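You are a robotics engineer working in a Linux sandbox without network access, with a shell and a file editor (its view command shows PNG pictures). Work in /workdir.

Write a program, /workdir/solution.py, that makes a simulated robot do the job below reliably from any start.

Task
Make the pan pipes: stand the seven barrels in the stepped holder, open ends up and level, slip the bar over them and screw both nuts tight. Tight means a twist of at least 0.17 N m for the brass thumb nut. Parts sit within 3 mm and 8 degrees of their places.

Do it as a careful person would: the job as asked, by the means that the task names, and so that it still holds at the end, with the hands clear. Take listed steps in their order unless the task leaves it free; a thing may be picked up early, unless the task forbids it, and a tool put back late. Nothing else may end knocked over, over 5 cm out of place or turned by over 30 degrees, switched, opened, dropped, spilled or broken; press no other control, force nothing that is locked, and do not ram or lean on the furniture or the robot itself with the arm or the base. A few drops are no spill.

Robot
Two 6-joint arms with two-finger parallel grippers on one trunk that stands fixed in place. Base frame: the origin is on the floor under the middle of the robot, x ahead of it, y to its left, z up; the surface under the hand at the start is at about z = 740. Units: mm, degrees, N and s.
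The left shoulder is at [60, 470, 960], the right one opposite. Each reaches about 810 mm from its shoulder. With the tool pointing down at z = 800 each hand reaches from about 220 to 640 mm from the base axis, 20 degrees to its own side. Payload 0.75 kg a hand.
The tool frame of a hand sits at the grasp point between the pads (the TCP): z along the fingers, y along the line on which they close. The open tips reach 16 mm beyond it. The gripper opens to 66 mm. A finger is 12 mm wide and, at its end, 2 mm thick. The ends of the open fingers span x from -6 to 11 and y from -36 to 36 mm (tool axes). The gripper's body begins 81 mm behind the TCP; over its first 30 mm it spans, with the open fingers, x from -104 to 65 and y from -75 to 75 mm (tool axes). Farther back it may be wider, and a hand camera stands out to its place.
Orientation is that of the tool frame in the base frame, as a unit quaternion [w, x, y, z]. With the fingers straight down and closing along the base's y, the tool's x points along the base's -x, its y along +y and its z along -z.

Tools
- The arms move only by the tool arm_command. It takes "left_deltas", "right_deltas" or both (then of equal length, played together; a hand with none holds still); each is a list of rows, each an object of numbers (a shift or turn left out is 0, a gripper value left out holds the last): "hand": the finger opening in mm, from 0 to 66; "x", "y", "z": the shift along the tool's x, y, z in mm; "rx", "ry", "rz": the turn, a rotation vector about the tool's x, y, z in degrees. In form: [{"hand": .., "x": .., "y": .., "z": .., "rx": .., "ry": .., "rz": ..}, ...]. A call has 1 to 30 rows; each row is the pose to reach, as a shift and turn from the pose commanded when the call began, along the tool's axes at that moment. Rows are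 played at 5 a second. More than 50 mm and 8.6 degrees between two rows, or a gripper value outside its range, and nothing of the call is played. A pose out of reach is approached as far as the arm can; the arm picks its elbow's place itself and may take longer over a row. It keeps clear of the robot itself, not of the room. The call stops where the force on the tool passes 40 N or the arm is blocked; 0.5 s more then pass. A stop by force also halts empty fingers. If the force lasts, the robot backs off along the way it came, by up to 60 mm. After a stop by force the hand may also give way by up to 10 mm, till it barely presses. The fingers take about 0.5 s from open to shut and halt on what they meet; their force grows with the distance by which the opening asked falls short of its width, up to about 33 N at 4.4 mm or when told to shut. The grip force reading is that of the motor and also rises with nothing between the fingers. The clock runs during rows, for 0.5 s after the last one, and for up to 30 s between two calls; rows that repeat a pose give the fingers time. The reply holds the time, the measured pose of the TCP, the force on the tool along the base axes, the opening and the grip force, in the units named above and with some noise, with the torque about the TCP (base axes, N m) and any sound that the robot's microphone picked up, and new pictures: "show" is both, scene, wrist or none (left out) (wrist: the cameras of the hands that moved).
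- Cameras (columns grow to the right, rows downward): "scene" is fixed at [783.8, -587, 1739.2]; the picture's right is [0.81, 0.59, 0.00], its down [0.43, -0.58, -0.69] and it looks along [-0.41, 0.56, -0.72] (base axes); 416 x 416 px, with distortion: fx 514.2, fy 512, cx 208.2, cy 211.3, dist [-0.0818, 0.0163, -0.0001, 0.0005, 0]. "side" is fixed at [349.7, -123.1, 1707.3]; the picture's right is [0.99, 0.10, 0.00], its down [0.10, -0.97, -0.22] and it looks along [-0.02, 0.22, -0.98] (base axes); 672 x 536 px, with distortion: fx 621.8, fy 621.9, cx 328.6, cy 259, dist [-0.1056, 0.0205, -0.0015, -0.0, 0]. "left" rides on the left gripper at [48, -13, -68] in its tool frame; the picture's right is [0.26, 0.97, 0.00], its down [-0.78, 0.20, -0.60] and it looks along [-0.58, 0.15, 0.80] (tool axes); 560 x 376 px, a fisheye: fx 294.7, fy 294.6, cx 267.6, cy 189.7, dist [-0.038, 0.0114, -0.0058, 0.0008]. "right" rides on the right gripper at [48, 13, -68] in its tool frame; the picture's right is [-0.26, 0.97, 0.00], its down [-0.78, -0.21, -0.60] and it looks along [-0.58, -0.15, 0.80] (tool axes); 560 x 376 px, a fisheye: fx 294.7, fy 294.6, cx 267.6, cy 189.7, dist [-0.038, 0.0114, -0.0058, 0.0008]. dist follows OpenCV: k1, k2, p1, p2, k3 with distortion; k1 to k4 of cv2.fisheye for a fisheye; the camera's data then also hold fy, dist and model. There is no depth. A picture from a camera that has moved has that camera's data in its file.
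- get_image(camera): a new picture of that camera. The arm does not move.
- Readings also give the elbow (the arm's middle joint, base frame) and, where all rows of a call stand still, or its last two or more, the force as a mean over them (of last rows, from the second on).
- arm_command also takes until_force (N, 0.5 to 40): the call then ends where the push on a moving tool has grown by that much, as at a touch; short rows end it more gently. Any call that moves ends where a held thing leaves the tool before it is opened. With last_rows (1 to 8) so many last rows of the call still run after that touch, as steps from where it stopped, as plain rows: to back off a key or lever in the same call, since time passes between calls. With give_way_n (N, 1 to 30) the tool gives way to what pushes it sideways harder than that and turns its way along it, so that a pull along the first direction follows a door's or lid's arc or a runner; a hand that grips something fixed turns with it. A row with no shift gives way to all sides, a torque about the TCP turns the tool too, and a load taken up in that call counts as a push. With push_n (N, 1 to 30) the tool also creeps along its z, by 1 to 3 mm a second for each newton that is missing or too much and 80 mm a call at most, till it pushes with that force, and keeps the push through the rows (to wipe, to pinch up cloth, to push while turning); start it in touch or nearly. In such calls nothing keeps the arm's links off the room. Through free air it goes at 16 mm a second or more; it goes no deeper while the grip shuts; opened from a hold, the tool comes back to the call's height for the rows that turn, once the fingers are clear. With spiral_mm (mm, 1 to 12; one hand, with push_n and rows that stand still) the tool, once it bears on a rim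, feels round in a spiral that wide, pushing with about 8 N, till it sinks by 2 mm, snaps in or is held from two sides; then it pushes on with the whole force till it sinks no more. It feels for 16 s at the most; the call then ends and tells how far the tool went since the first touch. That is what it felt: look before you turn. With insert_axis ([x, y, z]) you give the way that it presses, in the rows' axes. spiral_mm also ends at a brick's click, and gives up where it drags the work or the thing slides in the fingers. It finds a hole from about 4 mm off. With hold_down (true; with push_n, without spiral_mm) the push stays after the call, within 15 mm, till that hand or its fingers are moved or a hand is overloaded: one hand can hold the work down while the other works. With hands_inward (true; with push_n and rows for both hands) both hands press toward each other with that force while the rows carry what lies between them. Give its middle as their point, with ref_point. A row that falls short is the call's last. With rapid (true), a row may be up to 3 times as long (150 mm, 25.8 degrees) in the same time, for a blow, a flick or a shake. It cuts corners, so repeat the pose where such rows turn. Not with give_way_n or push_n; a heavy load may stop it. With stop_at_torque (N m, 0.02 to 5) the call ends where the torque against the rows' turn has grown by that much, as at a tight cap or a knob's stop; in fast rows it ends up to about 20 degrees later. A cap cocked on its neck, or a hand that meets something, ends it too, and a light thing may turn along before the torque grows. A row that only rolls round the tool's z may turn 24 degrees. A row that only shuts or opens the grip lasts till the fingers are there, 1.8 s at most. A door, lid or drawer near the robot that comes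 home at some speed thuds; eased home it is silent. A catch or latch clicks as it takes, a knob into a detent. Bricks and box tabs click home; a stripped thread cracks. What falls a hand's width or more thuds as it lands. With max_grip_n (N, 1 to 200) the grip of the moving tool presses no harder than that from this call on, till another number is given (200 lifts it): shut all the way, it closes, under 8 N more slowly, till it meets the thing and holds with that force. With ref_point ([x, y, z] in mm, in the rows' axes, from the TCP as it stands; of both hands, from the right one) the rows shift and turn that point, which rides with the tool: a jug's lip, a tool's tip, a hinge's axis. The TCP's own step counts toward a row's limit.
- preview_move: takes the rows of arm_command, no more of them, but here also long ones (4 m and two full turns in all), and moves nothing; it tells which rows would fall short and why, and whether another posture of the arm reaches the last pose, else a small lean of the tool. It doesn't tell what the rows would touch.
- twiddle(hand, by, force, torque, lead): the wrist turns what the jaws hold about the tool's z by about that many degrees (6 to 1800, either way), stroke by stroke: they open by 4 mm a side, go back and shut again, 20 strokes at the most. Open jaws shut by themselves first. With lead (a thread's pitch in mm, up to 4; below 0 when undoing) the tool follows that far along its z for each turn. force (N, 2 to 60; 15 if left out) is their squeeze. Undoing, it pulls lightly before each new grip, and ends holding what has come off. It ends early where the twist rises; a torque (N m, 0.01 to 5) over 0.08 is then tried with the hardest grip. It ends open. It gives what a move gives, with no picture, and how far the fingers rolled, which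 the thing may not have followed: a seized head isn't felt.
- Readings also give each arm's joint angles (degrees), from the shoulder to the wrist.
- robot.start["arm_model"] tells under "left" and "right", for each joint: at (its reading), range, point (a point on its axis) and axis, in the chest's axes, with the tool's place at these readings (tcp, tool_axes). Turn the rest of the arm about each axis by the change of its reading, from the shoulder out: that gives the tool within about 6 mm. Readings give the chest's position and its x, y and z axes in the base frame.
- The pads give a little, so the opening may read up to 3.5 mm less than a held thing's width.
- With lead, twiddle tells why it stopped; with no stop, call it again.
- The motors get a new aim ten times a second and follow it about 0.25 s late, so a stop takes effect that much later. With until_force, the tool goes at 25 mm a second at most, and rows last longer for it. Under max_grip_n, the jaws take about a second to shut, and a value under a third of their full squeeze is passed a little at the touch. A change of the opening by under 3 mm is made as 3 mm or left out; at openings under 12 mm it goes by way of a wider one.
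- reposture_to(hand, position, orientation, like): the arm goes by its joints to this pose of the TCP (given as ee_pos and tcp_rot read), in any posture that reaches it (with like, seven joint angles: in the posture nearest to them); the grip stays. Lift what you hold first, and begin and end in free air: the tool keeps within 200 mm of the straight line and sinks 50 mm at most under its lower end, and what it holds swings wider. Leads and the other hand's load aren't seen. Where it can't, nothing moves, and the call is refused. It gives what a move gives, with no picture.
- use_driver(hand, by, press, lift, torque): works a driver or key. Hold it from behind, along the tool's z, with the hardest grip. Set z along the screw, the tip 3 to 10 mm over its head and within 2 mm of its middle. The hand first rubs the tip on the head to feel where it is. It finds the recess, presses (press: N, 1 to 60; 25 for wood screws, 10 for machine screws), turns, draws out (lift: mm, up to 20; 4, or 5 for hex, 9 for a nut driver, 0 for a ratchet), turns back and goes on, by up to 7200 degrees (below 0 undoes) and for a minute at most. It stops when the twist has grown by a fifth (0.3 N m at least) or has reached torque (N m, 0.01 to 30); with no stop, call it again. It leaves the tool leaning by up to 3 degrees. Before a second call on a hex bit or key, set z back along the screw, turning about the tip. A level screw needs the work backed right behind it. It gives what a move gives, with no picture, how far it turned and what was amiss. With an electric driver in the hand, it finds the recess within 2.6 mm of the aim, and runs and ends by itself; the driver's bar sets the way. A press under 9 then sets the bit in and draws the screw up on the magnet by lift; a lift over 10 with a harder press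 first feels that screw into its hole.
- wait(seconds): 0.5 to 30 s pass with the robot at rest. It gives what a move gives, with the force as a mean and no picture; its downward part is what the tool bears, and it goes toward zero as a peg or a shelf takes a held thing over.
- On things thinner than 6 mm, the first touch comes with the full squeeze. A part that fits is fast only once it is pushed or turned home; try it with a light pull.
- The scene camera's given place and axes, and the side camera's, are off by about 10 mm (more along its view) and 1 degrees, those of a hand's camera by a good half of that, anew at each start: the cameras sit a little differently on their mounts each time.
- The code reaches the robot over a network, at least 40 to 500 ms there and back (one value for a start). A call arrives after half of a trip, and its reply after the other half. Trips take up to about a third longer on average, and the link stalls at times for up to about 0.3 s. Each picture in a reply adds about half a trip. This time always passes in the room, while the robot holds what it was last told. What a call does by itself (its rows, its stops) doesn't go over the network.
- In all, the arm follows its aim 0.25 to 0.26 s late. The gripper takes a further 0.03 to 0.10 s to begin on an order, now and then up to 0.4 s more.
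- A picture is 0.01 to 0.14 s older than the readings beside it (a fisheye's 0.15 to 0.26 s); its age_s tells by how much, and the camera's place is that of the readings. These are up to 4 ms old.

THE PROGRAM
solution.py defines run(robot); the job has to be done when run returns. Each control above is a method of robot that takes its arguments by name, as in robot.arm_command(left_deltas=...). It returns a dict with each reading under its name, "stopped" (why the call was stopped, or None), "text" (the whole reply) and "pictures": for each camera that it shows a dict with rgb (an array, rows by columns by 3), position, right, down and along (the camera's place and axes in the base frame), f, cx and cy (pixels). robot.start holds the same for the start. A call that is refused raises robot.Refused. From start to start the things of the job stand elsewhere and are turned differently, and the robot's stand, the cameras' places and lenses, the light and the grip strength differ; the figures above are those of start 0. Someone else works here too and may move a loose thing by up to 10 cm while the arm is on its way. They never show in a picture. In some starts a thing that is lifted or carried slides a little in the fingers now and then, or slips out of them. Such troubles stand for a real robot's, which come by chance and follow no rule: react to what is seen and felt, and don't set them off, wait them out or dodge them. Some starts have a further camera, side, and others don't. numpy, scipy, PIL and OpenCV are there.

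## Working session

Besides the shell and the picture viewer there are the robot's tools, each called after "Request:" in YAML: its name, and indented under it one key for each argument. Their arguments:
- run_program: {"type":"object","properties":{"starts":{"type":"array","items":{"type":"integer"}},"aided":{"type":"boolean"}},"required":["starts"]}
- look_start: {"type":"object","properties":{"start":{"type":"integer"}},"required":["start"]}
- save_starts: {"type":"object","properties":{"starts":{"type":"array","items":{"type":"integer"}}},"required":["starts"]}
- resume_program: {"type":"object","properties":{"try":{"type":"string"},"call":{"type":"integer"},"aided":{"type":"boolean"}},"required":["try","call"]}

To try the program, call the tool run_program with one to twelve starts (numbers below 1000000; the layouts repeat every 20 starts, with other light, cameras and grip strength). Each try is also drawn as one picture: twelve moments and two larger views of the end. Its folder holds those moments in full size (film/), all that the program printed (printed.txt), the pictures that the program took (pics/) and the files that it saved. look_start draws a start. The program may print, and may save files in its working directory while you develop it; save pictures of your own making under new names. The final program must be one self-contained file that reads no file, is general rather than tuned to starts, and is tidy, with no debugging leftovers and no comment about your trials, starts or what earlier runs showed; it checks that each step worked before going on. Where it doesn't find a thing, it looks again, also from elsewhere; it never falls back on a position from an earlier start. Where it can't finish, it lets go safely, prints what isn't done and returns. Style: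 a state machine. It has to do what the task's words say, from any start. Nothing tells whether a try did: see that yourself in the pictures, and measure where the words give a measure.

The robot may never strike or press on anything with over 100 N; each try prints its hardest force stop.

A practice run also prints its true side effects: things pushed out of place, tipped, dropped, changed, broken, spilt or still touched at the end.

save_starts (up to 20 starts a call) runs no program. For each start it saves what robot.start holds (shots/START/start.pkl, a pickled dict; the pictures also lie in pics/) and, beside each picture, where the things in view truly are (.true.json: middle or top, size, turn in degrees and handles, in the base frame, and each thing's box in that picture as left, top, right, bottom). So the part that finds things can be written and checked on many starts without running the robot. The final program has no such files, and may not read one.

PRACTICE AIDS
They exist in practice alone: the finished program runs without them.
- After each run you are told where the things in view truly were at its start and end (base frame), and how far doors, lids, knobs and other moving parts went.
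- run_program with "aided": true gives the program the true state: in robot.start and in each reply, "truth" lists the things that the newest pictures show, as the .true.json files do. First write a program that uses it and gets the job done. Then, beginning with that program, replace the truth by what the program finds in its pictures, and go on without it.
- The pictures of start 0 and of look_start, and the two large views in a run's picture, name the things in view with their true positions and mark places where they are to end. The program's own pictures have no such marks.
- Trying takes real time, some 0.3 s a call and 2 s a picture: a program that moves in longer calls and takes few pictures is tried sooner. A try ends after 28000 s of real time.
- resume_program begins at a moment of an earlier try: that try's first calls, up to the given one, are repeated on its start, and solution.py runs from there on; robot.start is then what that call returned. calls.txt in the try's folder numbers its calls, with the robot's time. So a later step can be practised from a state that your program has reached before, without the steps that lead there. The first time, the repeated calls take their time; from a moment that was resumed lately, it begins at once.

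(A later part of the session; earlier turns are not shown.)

```bash
cd /workdir && ls && wc -l src/* exp/dev.py && cat mk.sh && cat src/job.py
```

```text
dump.py
exp
mk.sh
old
pics
runs
shots
solution.py
src
start0
tmp
up.py
v
  191 src/arm.py
  122 src/blob.py
  139 src/geo.py
  461 src/job.py
   46 src/kin.py
   97 src/kit.py
  255 src/plan.py
  195 src/track.py
  153 src/world.py
  122 exp/dev.py
 1781 total
#!/bin/bash
# mk.sh final | mk.sh [extra files] (dev build)
cd /workdir; S="src/geo.py src/kin.py src/track.py src/kit.py src/world.py src/blob.py src/arm.py src/plan.py src/job.py"
if [ "$1" = final ]; then cat $S > solution.py; else cat $S exp/dev.py "$@" > solution.py; fi
python3 -c "exec(open('solution.py').read())"
# ---------------------------------------------------------------- moving about and looking

class Crew:
    """Both arms. One works while the other waits beside its shoulder."""

    def __init__(self, robot):
        self.robot, self.world = robot, World()
        self.arms = [Arm(robot, self.world, side) for side in ('left', 'right')]
        self.arm, self.name = None, None
        self.confirmed, self.seated = set(), set()

    @property
    def part(self):
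        return self.world.parts[self.name]

    @property
    def piece(self):
        return PIECES[self.name]

    def holding(self):
        return self.name is not None and self.part.arm is not None

    def seat(self, name=None):
        return self.world.pose_of('holder') @ PIECES[name or self.name].seat

    def scenery(self):
        return [(part.pose, part.solids) for name, part in self.world.parts.items()
                if part.known and not part.arm and name != self.name]

    def raised(self, tool):
        """This pose, lifted till the hand and its load clear everything."""
        lowest = apply(tool, hand_outline(self.arm.width)[0])[:, 2].min()
        if self.holding():
            lowest = min(lowest, self.piece.bottom(tool @ self.part.pose))
        return shifted(z=max(SAFE_Z - lowest, 0)) @ tool

    def rise(self):
        arm, tool = self.arm, self.arm.tool()
        if self.raised(tool)[2, 3] > tool[2, 3] + 4:
            path = list(itertools.takewhile(arm.allows, map(arm.joints, line(tool, self.raised(tool), 10))))
            if path:
                arm.play(path)

    def swing(self, tool, **options):
        self.rise()
        arm, path = self.arm, []
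        for q in arm.sweep(arm.joints(tool)):
            higher = arm.joints(self.raised(arm.tool(q)))
            path.append(higher if arm.allows(higher) else q)
        arm.play(path, **options)

    def park(self):
        if self.arm:
            self.swing(inv(self.world.site.pose) @ hand_pose(self.arm.chain.shoulder + (300, 0, 100), 0))
        self.arm = self.arm if self.holding() else None

    def travel(self, arm, tool, hand=None):
        """Go over everything to a pose and look from there."""
        if arm is not self.arm:
            self.park()
            self.arm = arm
        above = self.raised(tool)
        if above[2, 3] < tool[2, 3] + 1:
            self.swing(above, hand=hand, hold=2, look=True)
        else:
            self.swing(above, hand=hand)
            arm.slide(tool, 6, hold=2, look=True)

    def observe(self, rounds=3):
        """Learn from the working hand's newest picture. The board may have slid. Seated barrels go with the holder."""
        world, tied = self.world, self.seated & set(BARRELS)
        wanted = ['fingers'] + [name for name, part in world.parts.items() if part.known and name not in tied]
        before = world.save()
        self.confirmed, refuted = world.observe(self.arm, self.arm.view, wanted, rounds)
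        if refuted['board'] > 100:
            world.restore(before)
            world.loosen(world.site, spread((4, 4, 0), (0, 0, 1)))
            self.confirmed, refuted = world.observe(self.arm, self.arm.view, wanted, 6)
        if refuted['board'] > 100 and 'holder' not in self.confirmed:
            world.restore(before)
            world.site.known = False
            raise Trouble('the board is not where it should be')
        for name in tied:
            world.parts[name].pose = self.seat(name)

    def go_and_see(self, target, avoid=(), arms=None, floor=SAFE_Z, hand=50):
        """Take a picture of a point. Returns the direction of the view, or None if no hand can show it."""
        arm, tool = viewpoint(Terrain(self.world), arms or self.arms, target, self.scenery(), avoid, floor)
        if arm:
            self.travel(arm, *(self.raised(tool), None) if self.holding() else (tool, hand))
            return unit(target - arm.camera()[:3, 3])

    def sight(self):
        names, parts, _ = self.world.scene(self.arm)
        others = [part for name, part in zip(names, parts) if name != self.name]
        return Sight(self.arm.view, self.arm.camera(), others, self.piece)

    def recheck(self, moves, pivot):
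        """Fit the part at work to its colour in the newest picture.

        Returns its best pose, how much better that is, and the match: from 1 (there) to -1 (not there).
        """
        pose = self.world.pose_of(self.name)
        patch = self.sight().patch(apply(pose, self.piece.middle))
        before = patch.score(pose)[0]
        pose = climb(lambda trial: patch.score(trial)[0], pose, pivot, moves, 4)[1]
        evidence, cover, _ = patch.score(pose)
        return pose, (evidence - before) / (cover + 1e-6), evidence / (cover + 1e-6)

    def lose(self, why):
        self.world.put(self.part, self.world.pose_of(self.name), spread(0, 0))
        self.part.known = False
        self.seated.discard(self.name)
        raise Trouble(why)

    def grasp(self, tool):
        """Lower the open fingers round the part at work and shut them."""
        if self.arm.descend(PAD, apply(tool, PAD), 1.4) > 3:
            raise Trouble('the fingers did not get round it')
        self.arm.still(3, hand=0)
        if abs(self.arm.width + 1 - self.piece.width) > 3:
            self.lose('the fingers missed it')

    def let_go(self, pose):
        self.arm.still(3, hand=self.piece.parted)
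        self.world.put(self.part, pose, spread((.4, .4, 1), .5))
        self.arm.slide(shifted(z=35) @ self.arm.tool(), 4, hold=1, look=True)

    def check_grip(self):
        if self.arm.width < self.piece.width - 5:
            self.lose('it slipped out')

    def check_load(self):
        """Learn from the newest picture with a part in the hand, where it may have slid."""
        arm, part, before = self.arm, self.part, self.part.pose
        self.check_grip()
        self.observe()
        axes = arm.tool()[:3, :3].T
        moves = np.array([[*axes[0], 0, 0, 0], [*axes[2], 0, 0, 0], [0, 0, 0, *axes[1] / self.piece.radius]])
        pose, gain, match = self.recheck(moves, apply(inv(part.pose), PAD))
        if gain > .08 and match > .45:
            self.world.put(part, inv(arm.tool()) @ pose, spread((1.5, .2, 1.5), (.5, 3, .5)), arm, shifted(*PAD))
            self.observe(4)
        change = part.pose @ inv(before)
        if np.linalg.norm(apply(change, PAD) - PAD) > 4 or np.linalg.norm(rotvec(change[:3, :3])) > 6 * DEG:
            raise Trouble('it slid in the fingers')

    def check_place(self):
        """Learn from the newest picture, which has to show the part at work about where it is thought to rest."""
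        self.observe()
        pose, gain, match = self.recheck(np.diag([1, 1, 1, 0, 0, 1 / self.piece.radius])[[0, 1, 5]], self.piece.middle)
        if self.name not in self.confirmed and match < .1:
            self.lose('it is not where it should be')
        if gain > .15 and match > .45:
            self.world.put(self.part, pose, spread((1.5, 1.5, .5), 1))
            self.observe()

    def check_seat(self):
        """The newest picture has to show the part at work in its seat."""
        self.observe()
        pose, gain, match = self.recheck(np.eye(6)[[2]], self.piece.middle)
        if self.name not in self.confirmed and match < 0:
            self.lose('it is not in its seat')
        if pose[2, 3] > self.seat()[2, 3] + 4 and gain > .1:
            self.lose('it stands too high')

    def settle(self):
        """Note the part at work as seated."""
        self.seated.add(self.name)
        if self.name not in NUTS:
            self.world.put(self.part, self.seat(), spread((.5, .5, .05), (.05, .05, .3)))

    def examine(self, spot):
        """Look at a spot from three sides and work out how the part at work rests there. False if it is not there."""
        directions, sights, eyes, points = [], [], [self.arm.camera()[:3, 3]], [spot]
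        for _ in range(3):
            directions.append(self.go_and_see(spot, directions))
            if directions[-1] is None:
                return False
            self.observe()
            sights.append(self.sight())
            eye = sights[-1].camera[:3, 3]
            near = [point for point in sights[-1].spots() if angle_between(point - eye, spot - eye) < .2]
            if near:
                eyes.append(eye)
                points.append(min(near, key=lambda point: angle_between(point - eye, spot - eye)))
                spot = meeting_point(eyes, points)
        pose = resting_pose(sights, spot, Terrain(self.world), [self.seat()] + [home[0] for home in self.piece.homes])
        if pose is not None:
            self.world.put(self.part, pose, spread(1, 1))
            way = pose[:3, 3] - self.seat()[:3, 3]
            if np.hypot(*way[:2]) < 3 and -8 < way[2] < 3 and tilt_of(pose) < 8 * DEG:
                self.settle()
        return self.part.known


# ---------------------------------------------------------------- the job

TIGHT = .17
TRIES = {'survey': 6, 'search': 12, 'pick': 16, 'carry': 40, 'stroke': 80, 'inspect': 8, 'give_up': 2, 'leave': 3}
OFFSETS = [(0, 0, 0), (0, 0, 0)] + [(1.3 * math.cos(a), 1.3 * math.sin(a), 0) for a in np.radians([0, 180, 90, 270])]


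class Job(Crew):
    """The state machine: each state is a method that returns the next one."""

    def __init__(self, robot):
        super().__init__(robot)
        self.tries, self.misses, self.turns = (collections.Counter() for _ in range(3))
        self.tight, self.inspected, self.ending = set(), False, False
        self.berth = self.way = self.tilt = self.azimuths = None

    def run(self):
        state = self.wake
        while state:
            key = self.name, state.__name__
            self.tries[key] += 1
            try:
                if self.tries[key] <= TRIES.get(state.__name__, 100):
                    state = state()
                else:
                    state = None if self.ending else self.give_up
            except (Trouble, self.robot.Refused) as trouble:
                print(f'{self.name or "kit"}: {trouble}')
                state = state if self.ending else self.recover
        left = [name for name in PIECES if name not in (self.tight if name in NUTS else self.seated)]
        print('Not done: ' + ', '.join(left) if left else 'The pan pipes are made.')

    def wake(self):
        """Learn how each camera sits on its hand, and clear the view of the table."""
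        shifts = np.arange(-12, 12.1, 1.5)
        for arm in self.arms:
            self.world.snap(arm, arm.view, ['fingers'], grid(shifts, shifts, np.arange(-21, 22, 3), [0], [0], [0]))
            self.world.observe(arm, arm.view, ['fingers'], 4)
        for self.arm in self.arms:
            self.park()
        return self.survey

    def survey(self):
        """Find the board, and learn how the arms and their cameras truly stand."""
        world, turns = self.world, np.arange(-8, 8.1) * DEG
        self.park()
        guesses = board_guesses(View(self.robot.get_image(camera='scene')['pictures']['scene']))
        if not guesses:
            raise Trouble('the board is not in sight')
        guesses.sort(key=lambda pose: -pose[0, 0])
        before = world.save()
        world.put(world.site, guesses[self.misses['board'] % 3 // 2], spread((30, 30, 8), (.2, .2, 3)))
        try:
            for arm in [self.arm] if self.holding() else reversed(self.arms):
                toward = 70 * unit(apply(inv(world.site.pose), arm.chain.shoulder) * (0, 1, 0)) + 20 * UP
                sights = [self.go_and_see(toward, arms=[arm], floor=230 - 25 * (self.misses['board'] % 2), hand=30)]
                world.snap(arm, arm.view, ['board', 'holder', 'bar'], grid([0], [0], [0], turns, turns, turns[::2]))
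                self.observe(6)
                for hand in (10, 40):
                    sights.append(self.go_and_see(1.5 * toward, sights, [arm], SAFE_Z + 20, hand))
                    self.observe(4)
                if not {'board', 'holder'} <= self.confirmed:
                    raise Trouble('the board is not where it seemed')
        except Trouble:
            world.restore(before)
            world.site.known = False
            self.misses['board'] += 1
            raise
        return self.carry if self.holding() else self.choose

    def choose(self):
        for self.name in PIECES:
            if self.name == 'bar' and not self.inspected:
                return self.inspect
            if not self.part.known:
                return self.search
            if self.name not in self.seated:
                return self.pick
            if self.name in NUTS and self.name not in self.tight and self.turns[self.name] < 10:
                return self.reach_nut
        return self.leave

    def search(self):
        """Look for the part where it was last, then over the table, and wider each time."""
        last, wide = apply(self.part.pose, self.piece.middle), 380 + 20 * self.tries[self.name, 'search']
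        if self.arm and self.tries[self.name, 'pick'] and self.examine(last):
            return self.choose
        ground = grid(range(-wide, wide + 1, 40), range(-wide, wide + 1, 40), [0])
        ground[:, 2] = Terrain(self.world).under(ground) + 5
        places = apply(self.world.site.pose, ground)
        near = np.min([np.linalg.norm(places - arm.chain.shoulder, axis=1) for arm in self.arms], 0) < 760
        ground = ground[near & (places[:, 0] > 220) & (abs(places[:, 1]) < HALF_WIDTH)]
        unseen, tried = ground[np.argsort(np.linalg.norm(ground - last, axis=1))], []
        while len(unseen):
            target, unseen = unseen[0], unseen[1:]
            if self.go_and_see(target, floor=SAFE_Z + 30, hand=66) is None:
                continue
            self.observe()
            sight = self.sight()
            unseen = unseen[~sight.shows(unseen)]
            for spot in sorted(sight.spots(), key=lambda spot: np.linalg.norm(spot - last)):
                fresh = all(np.linalg.norm(spot - other) > 25 for other in tried)
                if fresh and np.linalg.norm((ground - spot)[:, :2], axis=1).min() < 40:
                    tried.append(spot)
                    if self.examine(spot):
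                        return self.choose
        raise Trouble('it is nowhere to be seen')

    def pick(self):
        world, part, piece = self.world, self.part, self.piece
        lying = piece.symmetric and tilt_of(part.pose) > .1
        start = along_axis(part.pose[:3, 2], part.pose[:3, 3]) if lying else part.pose
        arm, grip, _, _ = route(Terrain(world, self.name), self.arms, piece, self.seat(), start)
        grip = inv(part.pose) @ start @ grip
        above = apply(part.pose, piece.corners)[:, 2].max() + 15 - apply(part.pose @ grip, PAD)[2]
        self.travel(arm, shifted(z=above) @ part.pose @ grip, piece.opening)
        self.check_place()
        arm.slide(shifted(z=above - 8) @ part.pose @ grip, 2)
        self.grasp(part.pose @ grip)
        held = piece.pinched(inv(arm.tool()) @ part.pose)
        world.put(part, held, spread((.6, .15, .6), (.3, 1.5, .3)), arm, shifted(*PAD))
        self.tight.discard(self.name)
        self.turns[self.name] = 0
        arm.slide(shifted(z=25) @ arm.tool(), 3)
        return self.carry

    def target(self):
        return self.seat() if self.berth.final else self.berth.pose

    def over_target(self, up):
        """The tool pose that holds the part this high over the place where it is to end."""
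        drop = self.way[2, 3] if self.berth.lead_in else 0
        return shifted(z=up - drop) @ self.target() @ self.way @ inv(self.part.pose)

    def carry(self):
        self.check_grip()
        terrain = Terrain(self.world, give=1.5)
        _, _, self.berth, self.way = route(terrain, self.arms, self.piece, self.seat(), self.part.pose, self.arm)
        self.travel(self.arm, self.over_target(self.berth.lead_in + 30))
        self.check_load()
        self.arm.slide(self.over_target(self.berth.lead_in + 20), 2)
        return self.insert if self.berth.lead_in else self.lay

    def lay(self):
        self.arm.descend(PAD, apply(self.over_target(-1), PAD))
        self.let_go(self.target())
        self.part.known = False
        return self.choose

    def insert(self):
        """Line the part up just over the rim, then lower it. The soft arm stays behind where it catches."""
        arm, part, drop = self.arm, self.part, self.way[2, 3]
        offset = OFFSETS[self.misses[self.name] % len(OFFSETS)]

        def lower(up, tolerance=np.inf):
            return arm.descend(part.pose[:3, 3], self.target()[:3, 3] + offset + up * UP, tolerance)

        lower(self.berth.lead_in + 3, 1)
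        arm.look()
        self.check_load()
        if lower(self.berth.lead_in + 3, .8) > 1.5:
            raise Trouble('it would not line up')
        lower(drop - 1.5)
        arm.look()
        self.check_load()
        gap = self.world.pose_of(self.name)[:3, 3] - self.target()[:3, 3]
        if np.hypot(*gap[:2]) > 3 or gap[2] > drop + 3 or tilt_of(self.world.pose_of(self.name)) > 6 * DEG:
            self.misses[self.name] += 1
            raise Trouble('it did not go in')
        self.let_go(self.target())
        if self.berth.final:
            self.check_seat()
            self.settle()
        return self.choose

    def on_stud(self, up):
        """The place of the nut at work when it is this high over the bar."""
        return apply(self.world.pose_of('holder'), (0, NUTS[self.name], POST_TOP + BAR_THICK + up))

    def nut_height(self):
        return np.clip(self.part.pose[2, 3] - self.on_stud(0)[2], 0, 6)

    def round_nut(self, up):
        """The tool poses of a stroke, this high over the grip on the nut."""
        return [turning_pose(self.on_stud(self.nut_height() + up), azimuth, self.tilt) for azimuth in self.azimuths]

    def reach_nut(self):
        terrain = Terrain(self.world, self.name)
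        arm, self.tilt, self.azimuths = longest_stroke(terrain, self.arms, self.piece, self.on_stud(0))
        self.travel(arm, self.round_nut(26)[0], self.piece.parted)
        return self.stroke

    def stroke(self):
        """Turn the nut as far as the wrist can, pressing lightly, or till the twist has risen past the mark.

        That stop makes the wrist spring back, so the nut is then turned on till the pads slip.
        """
        arm, end = self.arm, len(self.azimuths) - 1
        self.world.put(self.part, frame(None, self.on_stud(self.nut_height())), spread((.2, .2, 1), .2))
        self.check_seat()
        arm.slide(self.round_nut(14)[0], 3)
        self.grasp(self.round_nut(0)[0])
        lead, poses = arm.lead(self.round_nut(0)[0]), self.round_nut(-3)
        try:
            arm.glide(poses[1:], lead, stop_at_torque=1.06 * TIGHT)
        except Stopped as stop:
            if 'torque' not in str(stop):
                raise
            end = int(np.argmax([np.trace(pose[:3, :3].T @ arm.tool()[:3, :3]) for pose in poses]))
            if len(poses) - end > 5 and self.nut_height() < 3:
                arm.glide(poses[end + 1:end + 9], lead)
                self.tight.add(self.name)
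        arm.still(3, hand=self.piece.parted)
        arm.slide(shifted(z=26) @ arm.tool(), 4)
        turned = (self.azimuths[0] - self.azimuths[end]) / (2 * math.pi)
        self.part.pose = frame(None, self.on_stud(self.nut_height() - turned))
        self.turns[self.name] += turned
        self.world.loosen(self.world.site, spread((1, 1, 0), (0, 0, .3)))
        if self.name in self.tight or self.turns[self.name] >= 10:
            return self.choose
        poses = self.round_nut(26)[end::-1]
        arm.glide(poses + poses[-1:] * 2, arm.lead(poses[0]), look=True)
        return self.stroke

    def inspect(self):
        """Look the barrels over from two sides before the bar goes on."""
        directions, matches = [], collections.Counter()
        for _ in range(2):
            top = apply(self.world.pose_of('holder'), (0, 0, STUD_TOP))
            directions.append(self.go_and_see(top, directions, floor=SAFE_Z + 30))
            self.observe()
            for self.name in BARRELS:
                matches[self.name] += self.recheck(np.eye(6)[[2]], self.piece.middle)[2]
        for self.name in BARRELS:
            if matches[self.name] < 0:
                self.lose('it has left its seat')
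        self.inspected = True
        return self.choose

    def recover(self):
        if self.arm and self.name and not self.holding():
            self.arm.still(2, hand=min(max(self.arm.width + 4, self.piece.parted), 66))
        if not self.world.site.known:
            return self.survey
        return self.carry if self.holding() else self.choose

    def give_up(self):
        """Set down what is held, as it is, on the freest place of the board."""
        self.ending = True
        if self.holding():
            pose, spot = self.world.pose_of(self.name), Terrain(self.world).free_spots(0)[0]
            move = shifted(*spot - (*apply(pose, self.piece.middle)[:2], self.piece.bottom(pose)))
            tool = move @ self.arm.tool()
            self.travel(self.arm, shifted(z=20) @ tool)
            self.arm.descend(PAD, apply(tool, PAD))
            self.let_go(move @ pose)
        return self.leave

    def leave(self):
        self.ending = True
        self.park()


def run(robot):
    Job(robot).run()
```

```bash
cd /workdir && cat src/arm.py
```

```text
# ---------------------------------------------------------------- one arm

RANDOM = np.random.default_rng(0)
HALF_WIDTH = 500


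class Trouble(Exception):
    """A step did not work out."""


class Stopped(Trouble):
    """The robot ended a move early."""


class Friction:
    """Many guesses at each joint's dead band: it stands still while its lag behind its aim is within sag +- play."""

    GUESSES = 400
    NOISE = np.array([.05, .1, .15, .08, .12, .1]) * DEG

    def __init__(self):
        self.play = np.array([.33, .88, .54, .18, .22, .3]) * DEG * RANDOM.lognormal(0, .15, (self.GUESSES, 6))
        self.sag = RANDOM.normal(0, 6 * self.NOISE, self.play.shape)

    def motion(self, lag, count=GUESSES):
        """How far the joints move, by each guess, when they are given this lag."""
        return lag - np.clip(lag, (self.sag - self.play)[:count], (self.sag + self.play)[:count])

    def learn(self, lag, motion, drift):
        self.sag += RANDOM.normal(0, drift * self.NOISE, self.sag.shape)
        self.play *= RANDOM.lognormal(0, .01, self.play.shape)
        odds = (1 + ((self.motion(lag) - motion) / self.NOISE) ** 2 / 4) ** -2.5
        picks = np.stack([RANDOM.choice(self.GUESSES, self.GUESSES, p=p) for p in (odds / odds.sum(0)).T], 1)
        self.sag, self.play = np.take_along_axis(self.sag, picks, 0), np.take_along_axis(self.play, picks, 0)


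class Arm:
    """Moves the true tool frame through poses in the board's frame, making up for joint offsets and friction."""

    def __init__(self, robot, world, side):
        self.robot, self.world, self.side = robot, world, side
        self.chain = Chain(robot.start['arm_model'][side], np.array(robot.start['chest position']))
        self.low, self.high = (self.chain.limits + [8 * DEG, -8 * DEG]).T
        self.low[2:5] = self.chain.crook + 21 * DEG, -120 * DEG, 20 * DEG
        self.high[2:4] = 145 * DEG, 120 * DEG
        self.friction = Friction()
        self.read(robot.start)
        self.lose_aim()
        self.q_seen = self.q
        self.bias = world.add(np.zeros(6), np.array([1.5, 1.5, 2, 3, 3, 3]) * DEG)
        self.slack = world.add(np.eye(4), spread(0, 0))
        self.mount = world.add(inv(self.aim) @ self.view.given, spread((5, 5, 10), .5))

    def read(self, reply):
        w, x, y, z = reply[self.side + '_tcp_rot']
        told = frame(Rotation.from_quat([x, y, z, w]).as_matrix(), reply[self.side + '_ee_pos'])
        q = np.radians(reply[self.side + '_joint angles'])[self.chain.used]
        pose, jacobian = self.chain.forward(q)
        weighted = jacobian.T / spread(.1, .04) ** 2
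        self.q = q + np.linalg.solve(weighted @ jacobian + np.eye(6) / (.04 * DEG) ** 2, weighted @ difference(pose, told))
        self.width = reply[self.side + '_grip_width']
        if self.side in reply['pictures']:
            self.view = View(reply['pictures'][self.side])

    def lose_aim(self):
        self.aim = self.chain.forward(self.q)[0]

    def tool(self, q=None):
        pose = self.chain.forward((self.q if q is None else q) + self.bias.pose)[0]
        return inv(self.world.site.pose) @ pose @ self.slack.pose

    def camera(self):
        return self.tool() @ self.mount.pose

    def joints(self, pose):
        """Joint readings at which the tool truly has this pose."""
        return self.chain.solve(self.world.site.pose @ pose @ inv(self.slack.pose)) - self.bias.pose

    def postures(self, poses):
        """The same, roughly, for many poses."""
        return self.chain.backward(self.world.site.pose @ poses) - self.bias.pose

    def room(self, q):
        """Degrees left to the nearest end of a joint's comfortable range."""
        return np.minimum(q - self.low, self.high - q).min(-1) / DEG

    def allows(self, q):
        return self.room(q) > -7

    def strain(self, poses, give=0):
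        """How awkward each of many poses is; inf where it is out of reach or sticks out at the robot's side."""
        room, sideways = self.room(self.postures(poses)), (self.world.site.pose @ poses)[:, 1]
        inside = np.maximum(abs(sideways[:, 3]), abs(sideways @ (*self.chain.wrist, 1))) < HALF_WIDTH + give
        return np.where((room > -give) & inside, np.maximum(1 - room / 15, 0) ** 2, np.inf)

    def command(self, poses, hand=None, look=False, **options):
        """Pass through these commanded poses, in as many calls as that takes."""
        steps = [step for a, b in zip([self.aim] + poses, poses) for step in line(a, b, 48, 8.4 * DEG)]
        while steps:
            start, rows, step = inv(self.aim), [], np.zeros(6)
            while steps and len(rows) < 30 and np.linalg.norm(step[3:]) < 169 * DEG:
                self.aim = steps.pop(0)
                step = difference(np.eye(4), start @ self.aim)
                rows.append(dict(zip(('x', 'y', 'z', 'rx', 'ry', 'rz'), np.r_[step[:3], step[3:] / DEG].tolist())))
                if hand is not None:
                    rows[-1]['hand'] = float(hand)
            reply = self.robot.arm_command(**{self.side + '_deltas': rows}, **options,
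                                           show='wrist' if look and not steps else 'none')
            self.read(reply)
            if reply['stopped'] or 'out of reach' in reply['text']:
                self.lose_aim()
                raise Stopped(reply['stopped'] or f'the {self.side} arm fell short')

    def play(self, path, hold=0, **options):
        """Follow joint readings. Each aim leads by the friction that the joint has to overcome."""
        sag, play = self.friction.sag.mean(0), self.friction.play.mean(0)
        heading, aims, start = np.clip((self.chain.solve(self.aim) - self.q - sag) / play, -1, 1), [], self.q
        for last, q in zip([start] + path, path):
            heading = np.clip(heading + (q - last) / (.12 * DEG), -1, 1)
            aims.append(q + sag + play * heading)
        self.command([self.chain.forward(aim)[0] for aim in aims + aims[-1:] * hold], **options)
        self.friction.learn(aims[-1] - self.q, 0, 2.5)

    def path(self, poses):
        path = [self.joints(pose) for pose in poses]
        if not self.allows(np.array(path)).all():
            raise Trouble(f'the {self.side} arm does not reach')
        return path

    def slide(self, pose, pace, **options):
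        """Go straight to a pose, by so many mm a row."""
        self.play(self.path(line(self.tool(), pose, pace)), **options)

    def lead(self, pose):
        """How far the joints' aims are now ahead of this pose."""
        return self.chain.solve(self.aim) - self.joints(pose)

    def glide(self, poses, lead, **options):
        """Follow poses with a fixed lead. After a descent the hand then never pulls up; after a lift it never sinks."""
        self.command([self.chain.forward(q + lead)[0] for q in self.path(poses)], **options)

    def sweep(self, goal):
        """The joints' shortest way to these readings, easing in and out."""
        way = difference(self.tool(), self.tool(goal))
        count = 2 + math.ceil(max(np.linalg.norm(way[:3]) / 20, np.linalg.norm(way[3:]) / (4.5 * DEG),
                                  abs(goal - self.q).sum() / (9 * DEG)))
        return [self.q + (goal - self.q) * (1 - math.cos(k * math.pi / count)) / 2 for k in range(1, count + 1)]

    def still(self, rows=1, **options):
        self.command([self.aim] * rows, **options)

    def ease(self, point, shift, urge):
        """Shift a point of the tool frame, slowly and with the commanded orientation untouched.

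        That is the steadiest way to move. Of many trial commands, the one is sent that does best against friction;
        urge is the weight of falling short in height against a miss sideways.
        """
        site, start = self.world.site.pose, self.q
        pose, jacobian = self.chain.forward(start + self.bias.pose)
        effect = jacobian[:3] + np.cross(jacobian[3:].T, pose[:3, :3] @ point).T
        steer, lag = np.linalg.inv(self.chain.forward(start)[1])[:, :3], self.chain.solve(self.aim) - start
        wanted = site[:3, :3] @ shift
        best = wanted + RANDOM.normal(0, 6, (16, 1, 3))
        for size in (4, 3, 2, 1, .5, .3):
            trials = np.concatenate([best, best + RANDOM.normal(0, size, (16, 40, 3))], 1)
            misses = self.friction.motion(lag + (trials @ steer.T)[:, :, None], 40) @ effect.T - wanted
            costs = (misses ** 2 @ (1, 1, urge) + .3 * np.minimum(misses[..., 2], 0) ** 2).mean(2)
            costs += .002 * ((trials - wanted) ** 2).sum(2)
            best = np.take_along_axis(trials, costs.argmin(1)[:, None, None], 1)
        best = best[costs.min(1).argmin(), 0]
        self.command(line(self.aim, shifted(*best) @ self.aim, 1.5))
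        self.friction.learn(self.chain.solve(self.aim) - start, self.q - start, .4)

    def descend(self, point, goal, tolerance=np.inf):
        """Bring a point of the tool frame down to goal in even steps. Returns the miss sideways; inf if held up."""
        stalls = trims = 0
        for _ in range(40):
            gap = apply(self.tool(), point) - goal
            arrived = gap[2] < 1.5
            if arrived and (np.hypot(*gap[:2]) < tolerance or trims == 4):
                return np.hypot(*gap[:2])
            if stalls == 3:
                break
            step = max(gap[2], 0) / max(1, round(gap[2] / 7))
            self.ease(point, -gap * (1, 1, 0) - step * UP, .2 * 4 ** stalls)
            stalled = not arrived and apply(self.tool(), point)[2] - goal[2] > gap[2] - step / 3
            stalls, trims = (stalls + 1) * stalled, trims + arrived
        return np.inf

    def look(self):
        self.view = View(self.robot.get_image(camera=self.side)['pictures'][self.side])
```

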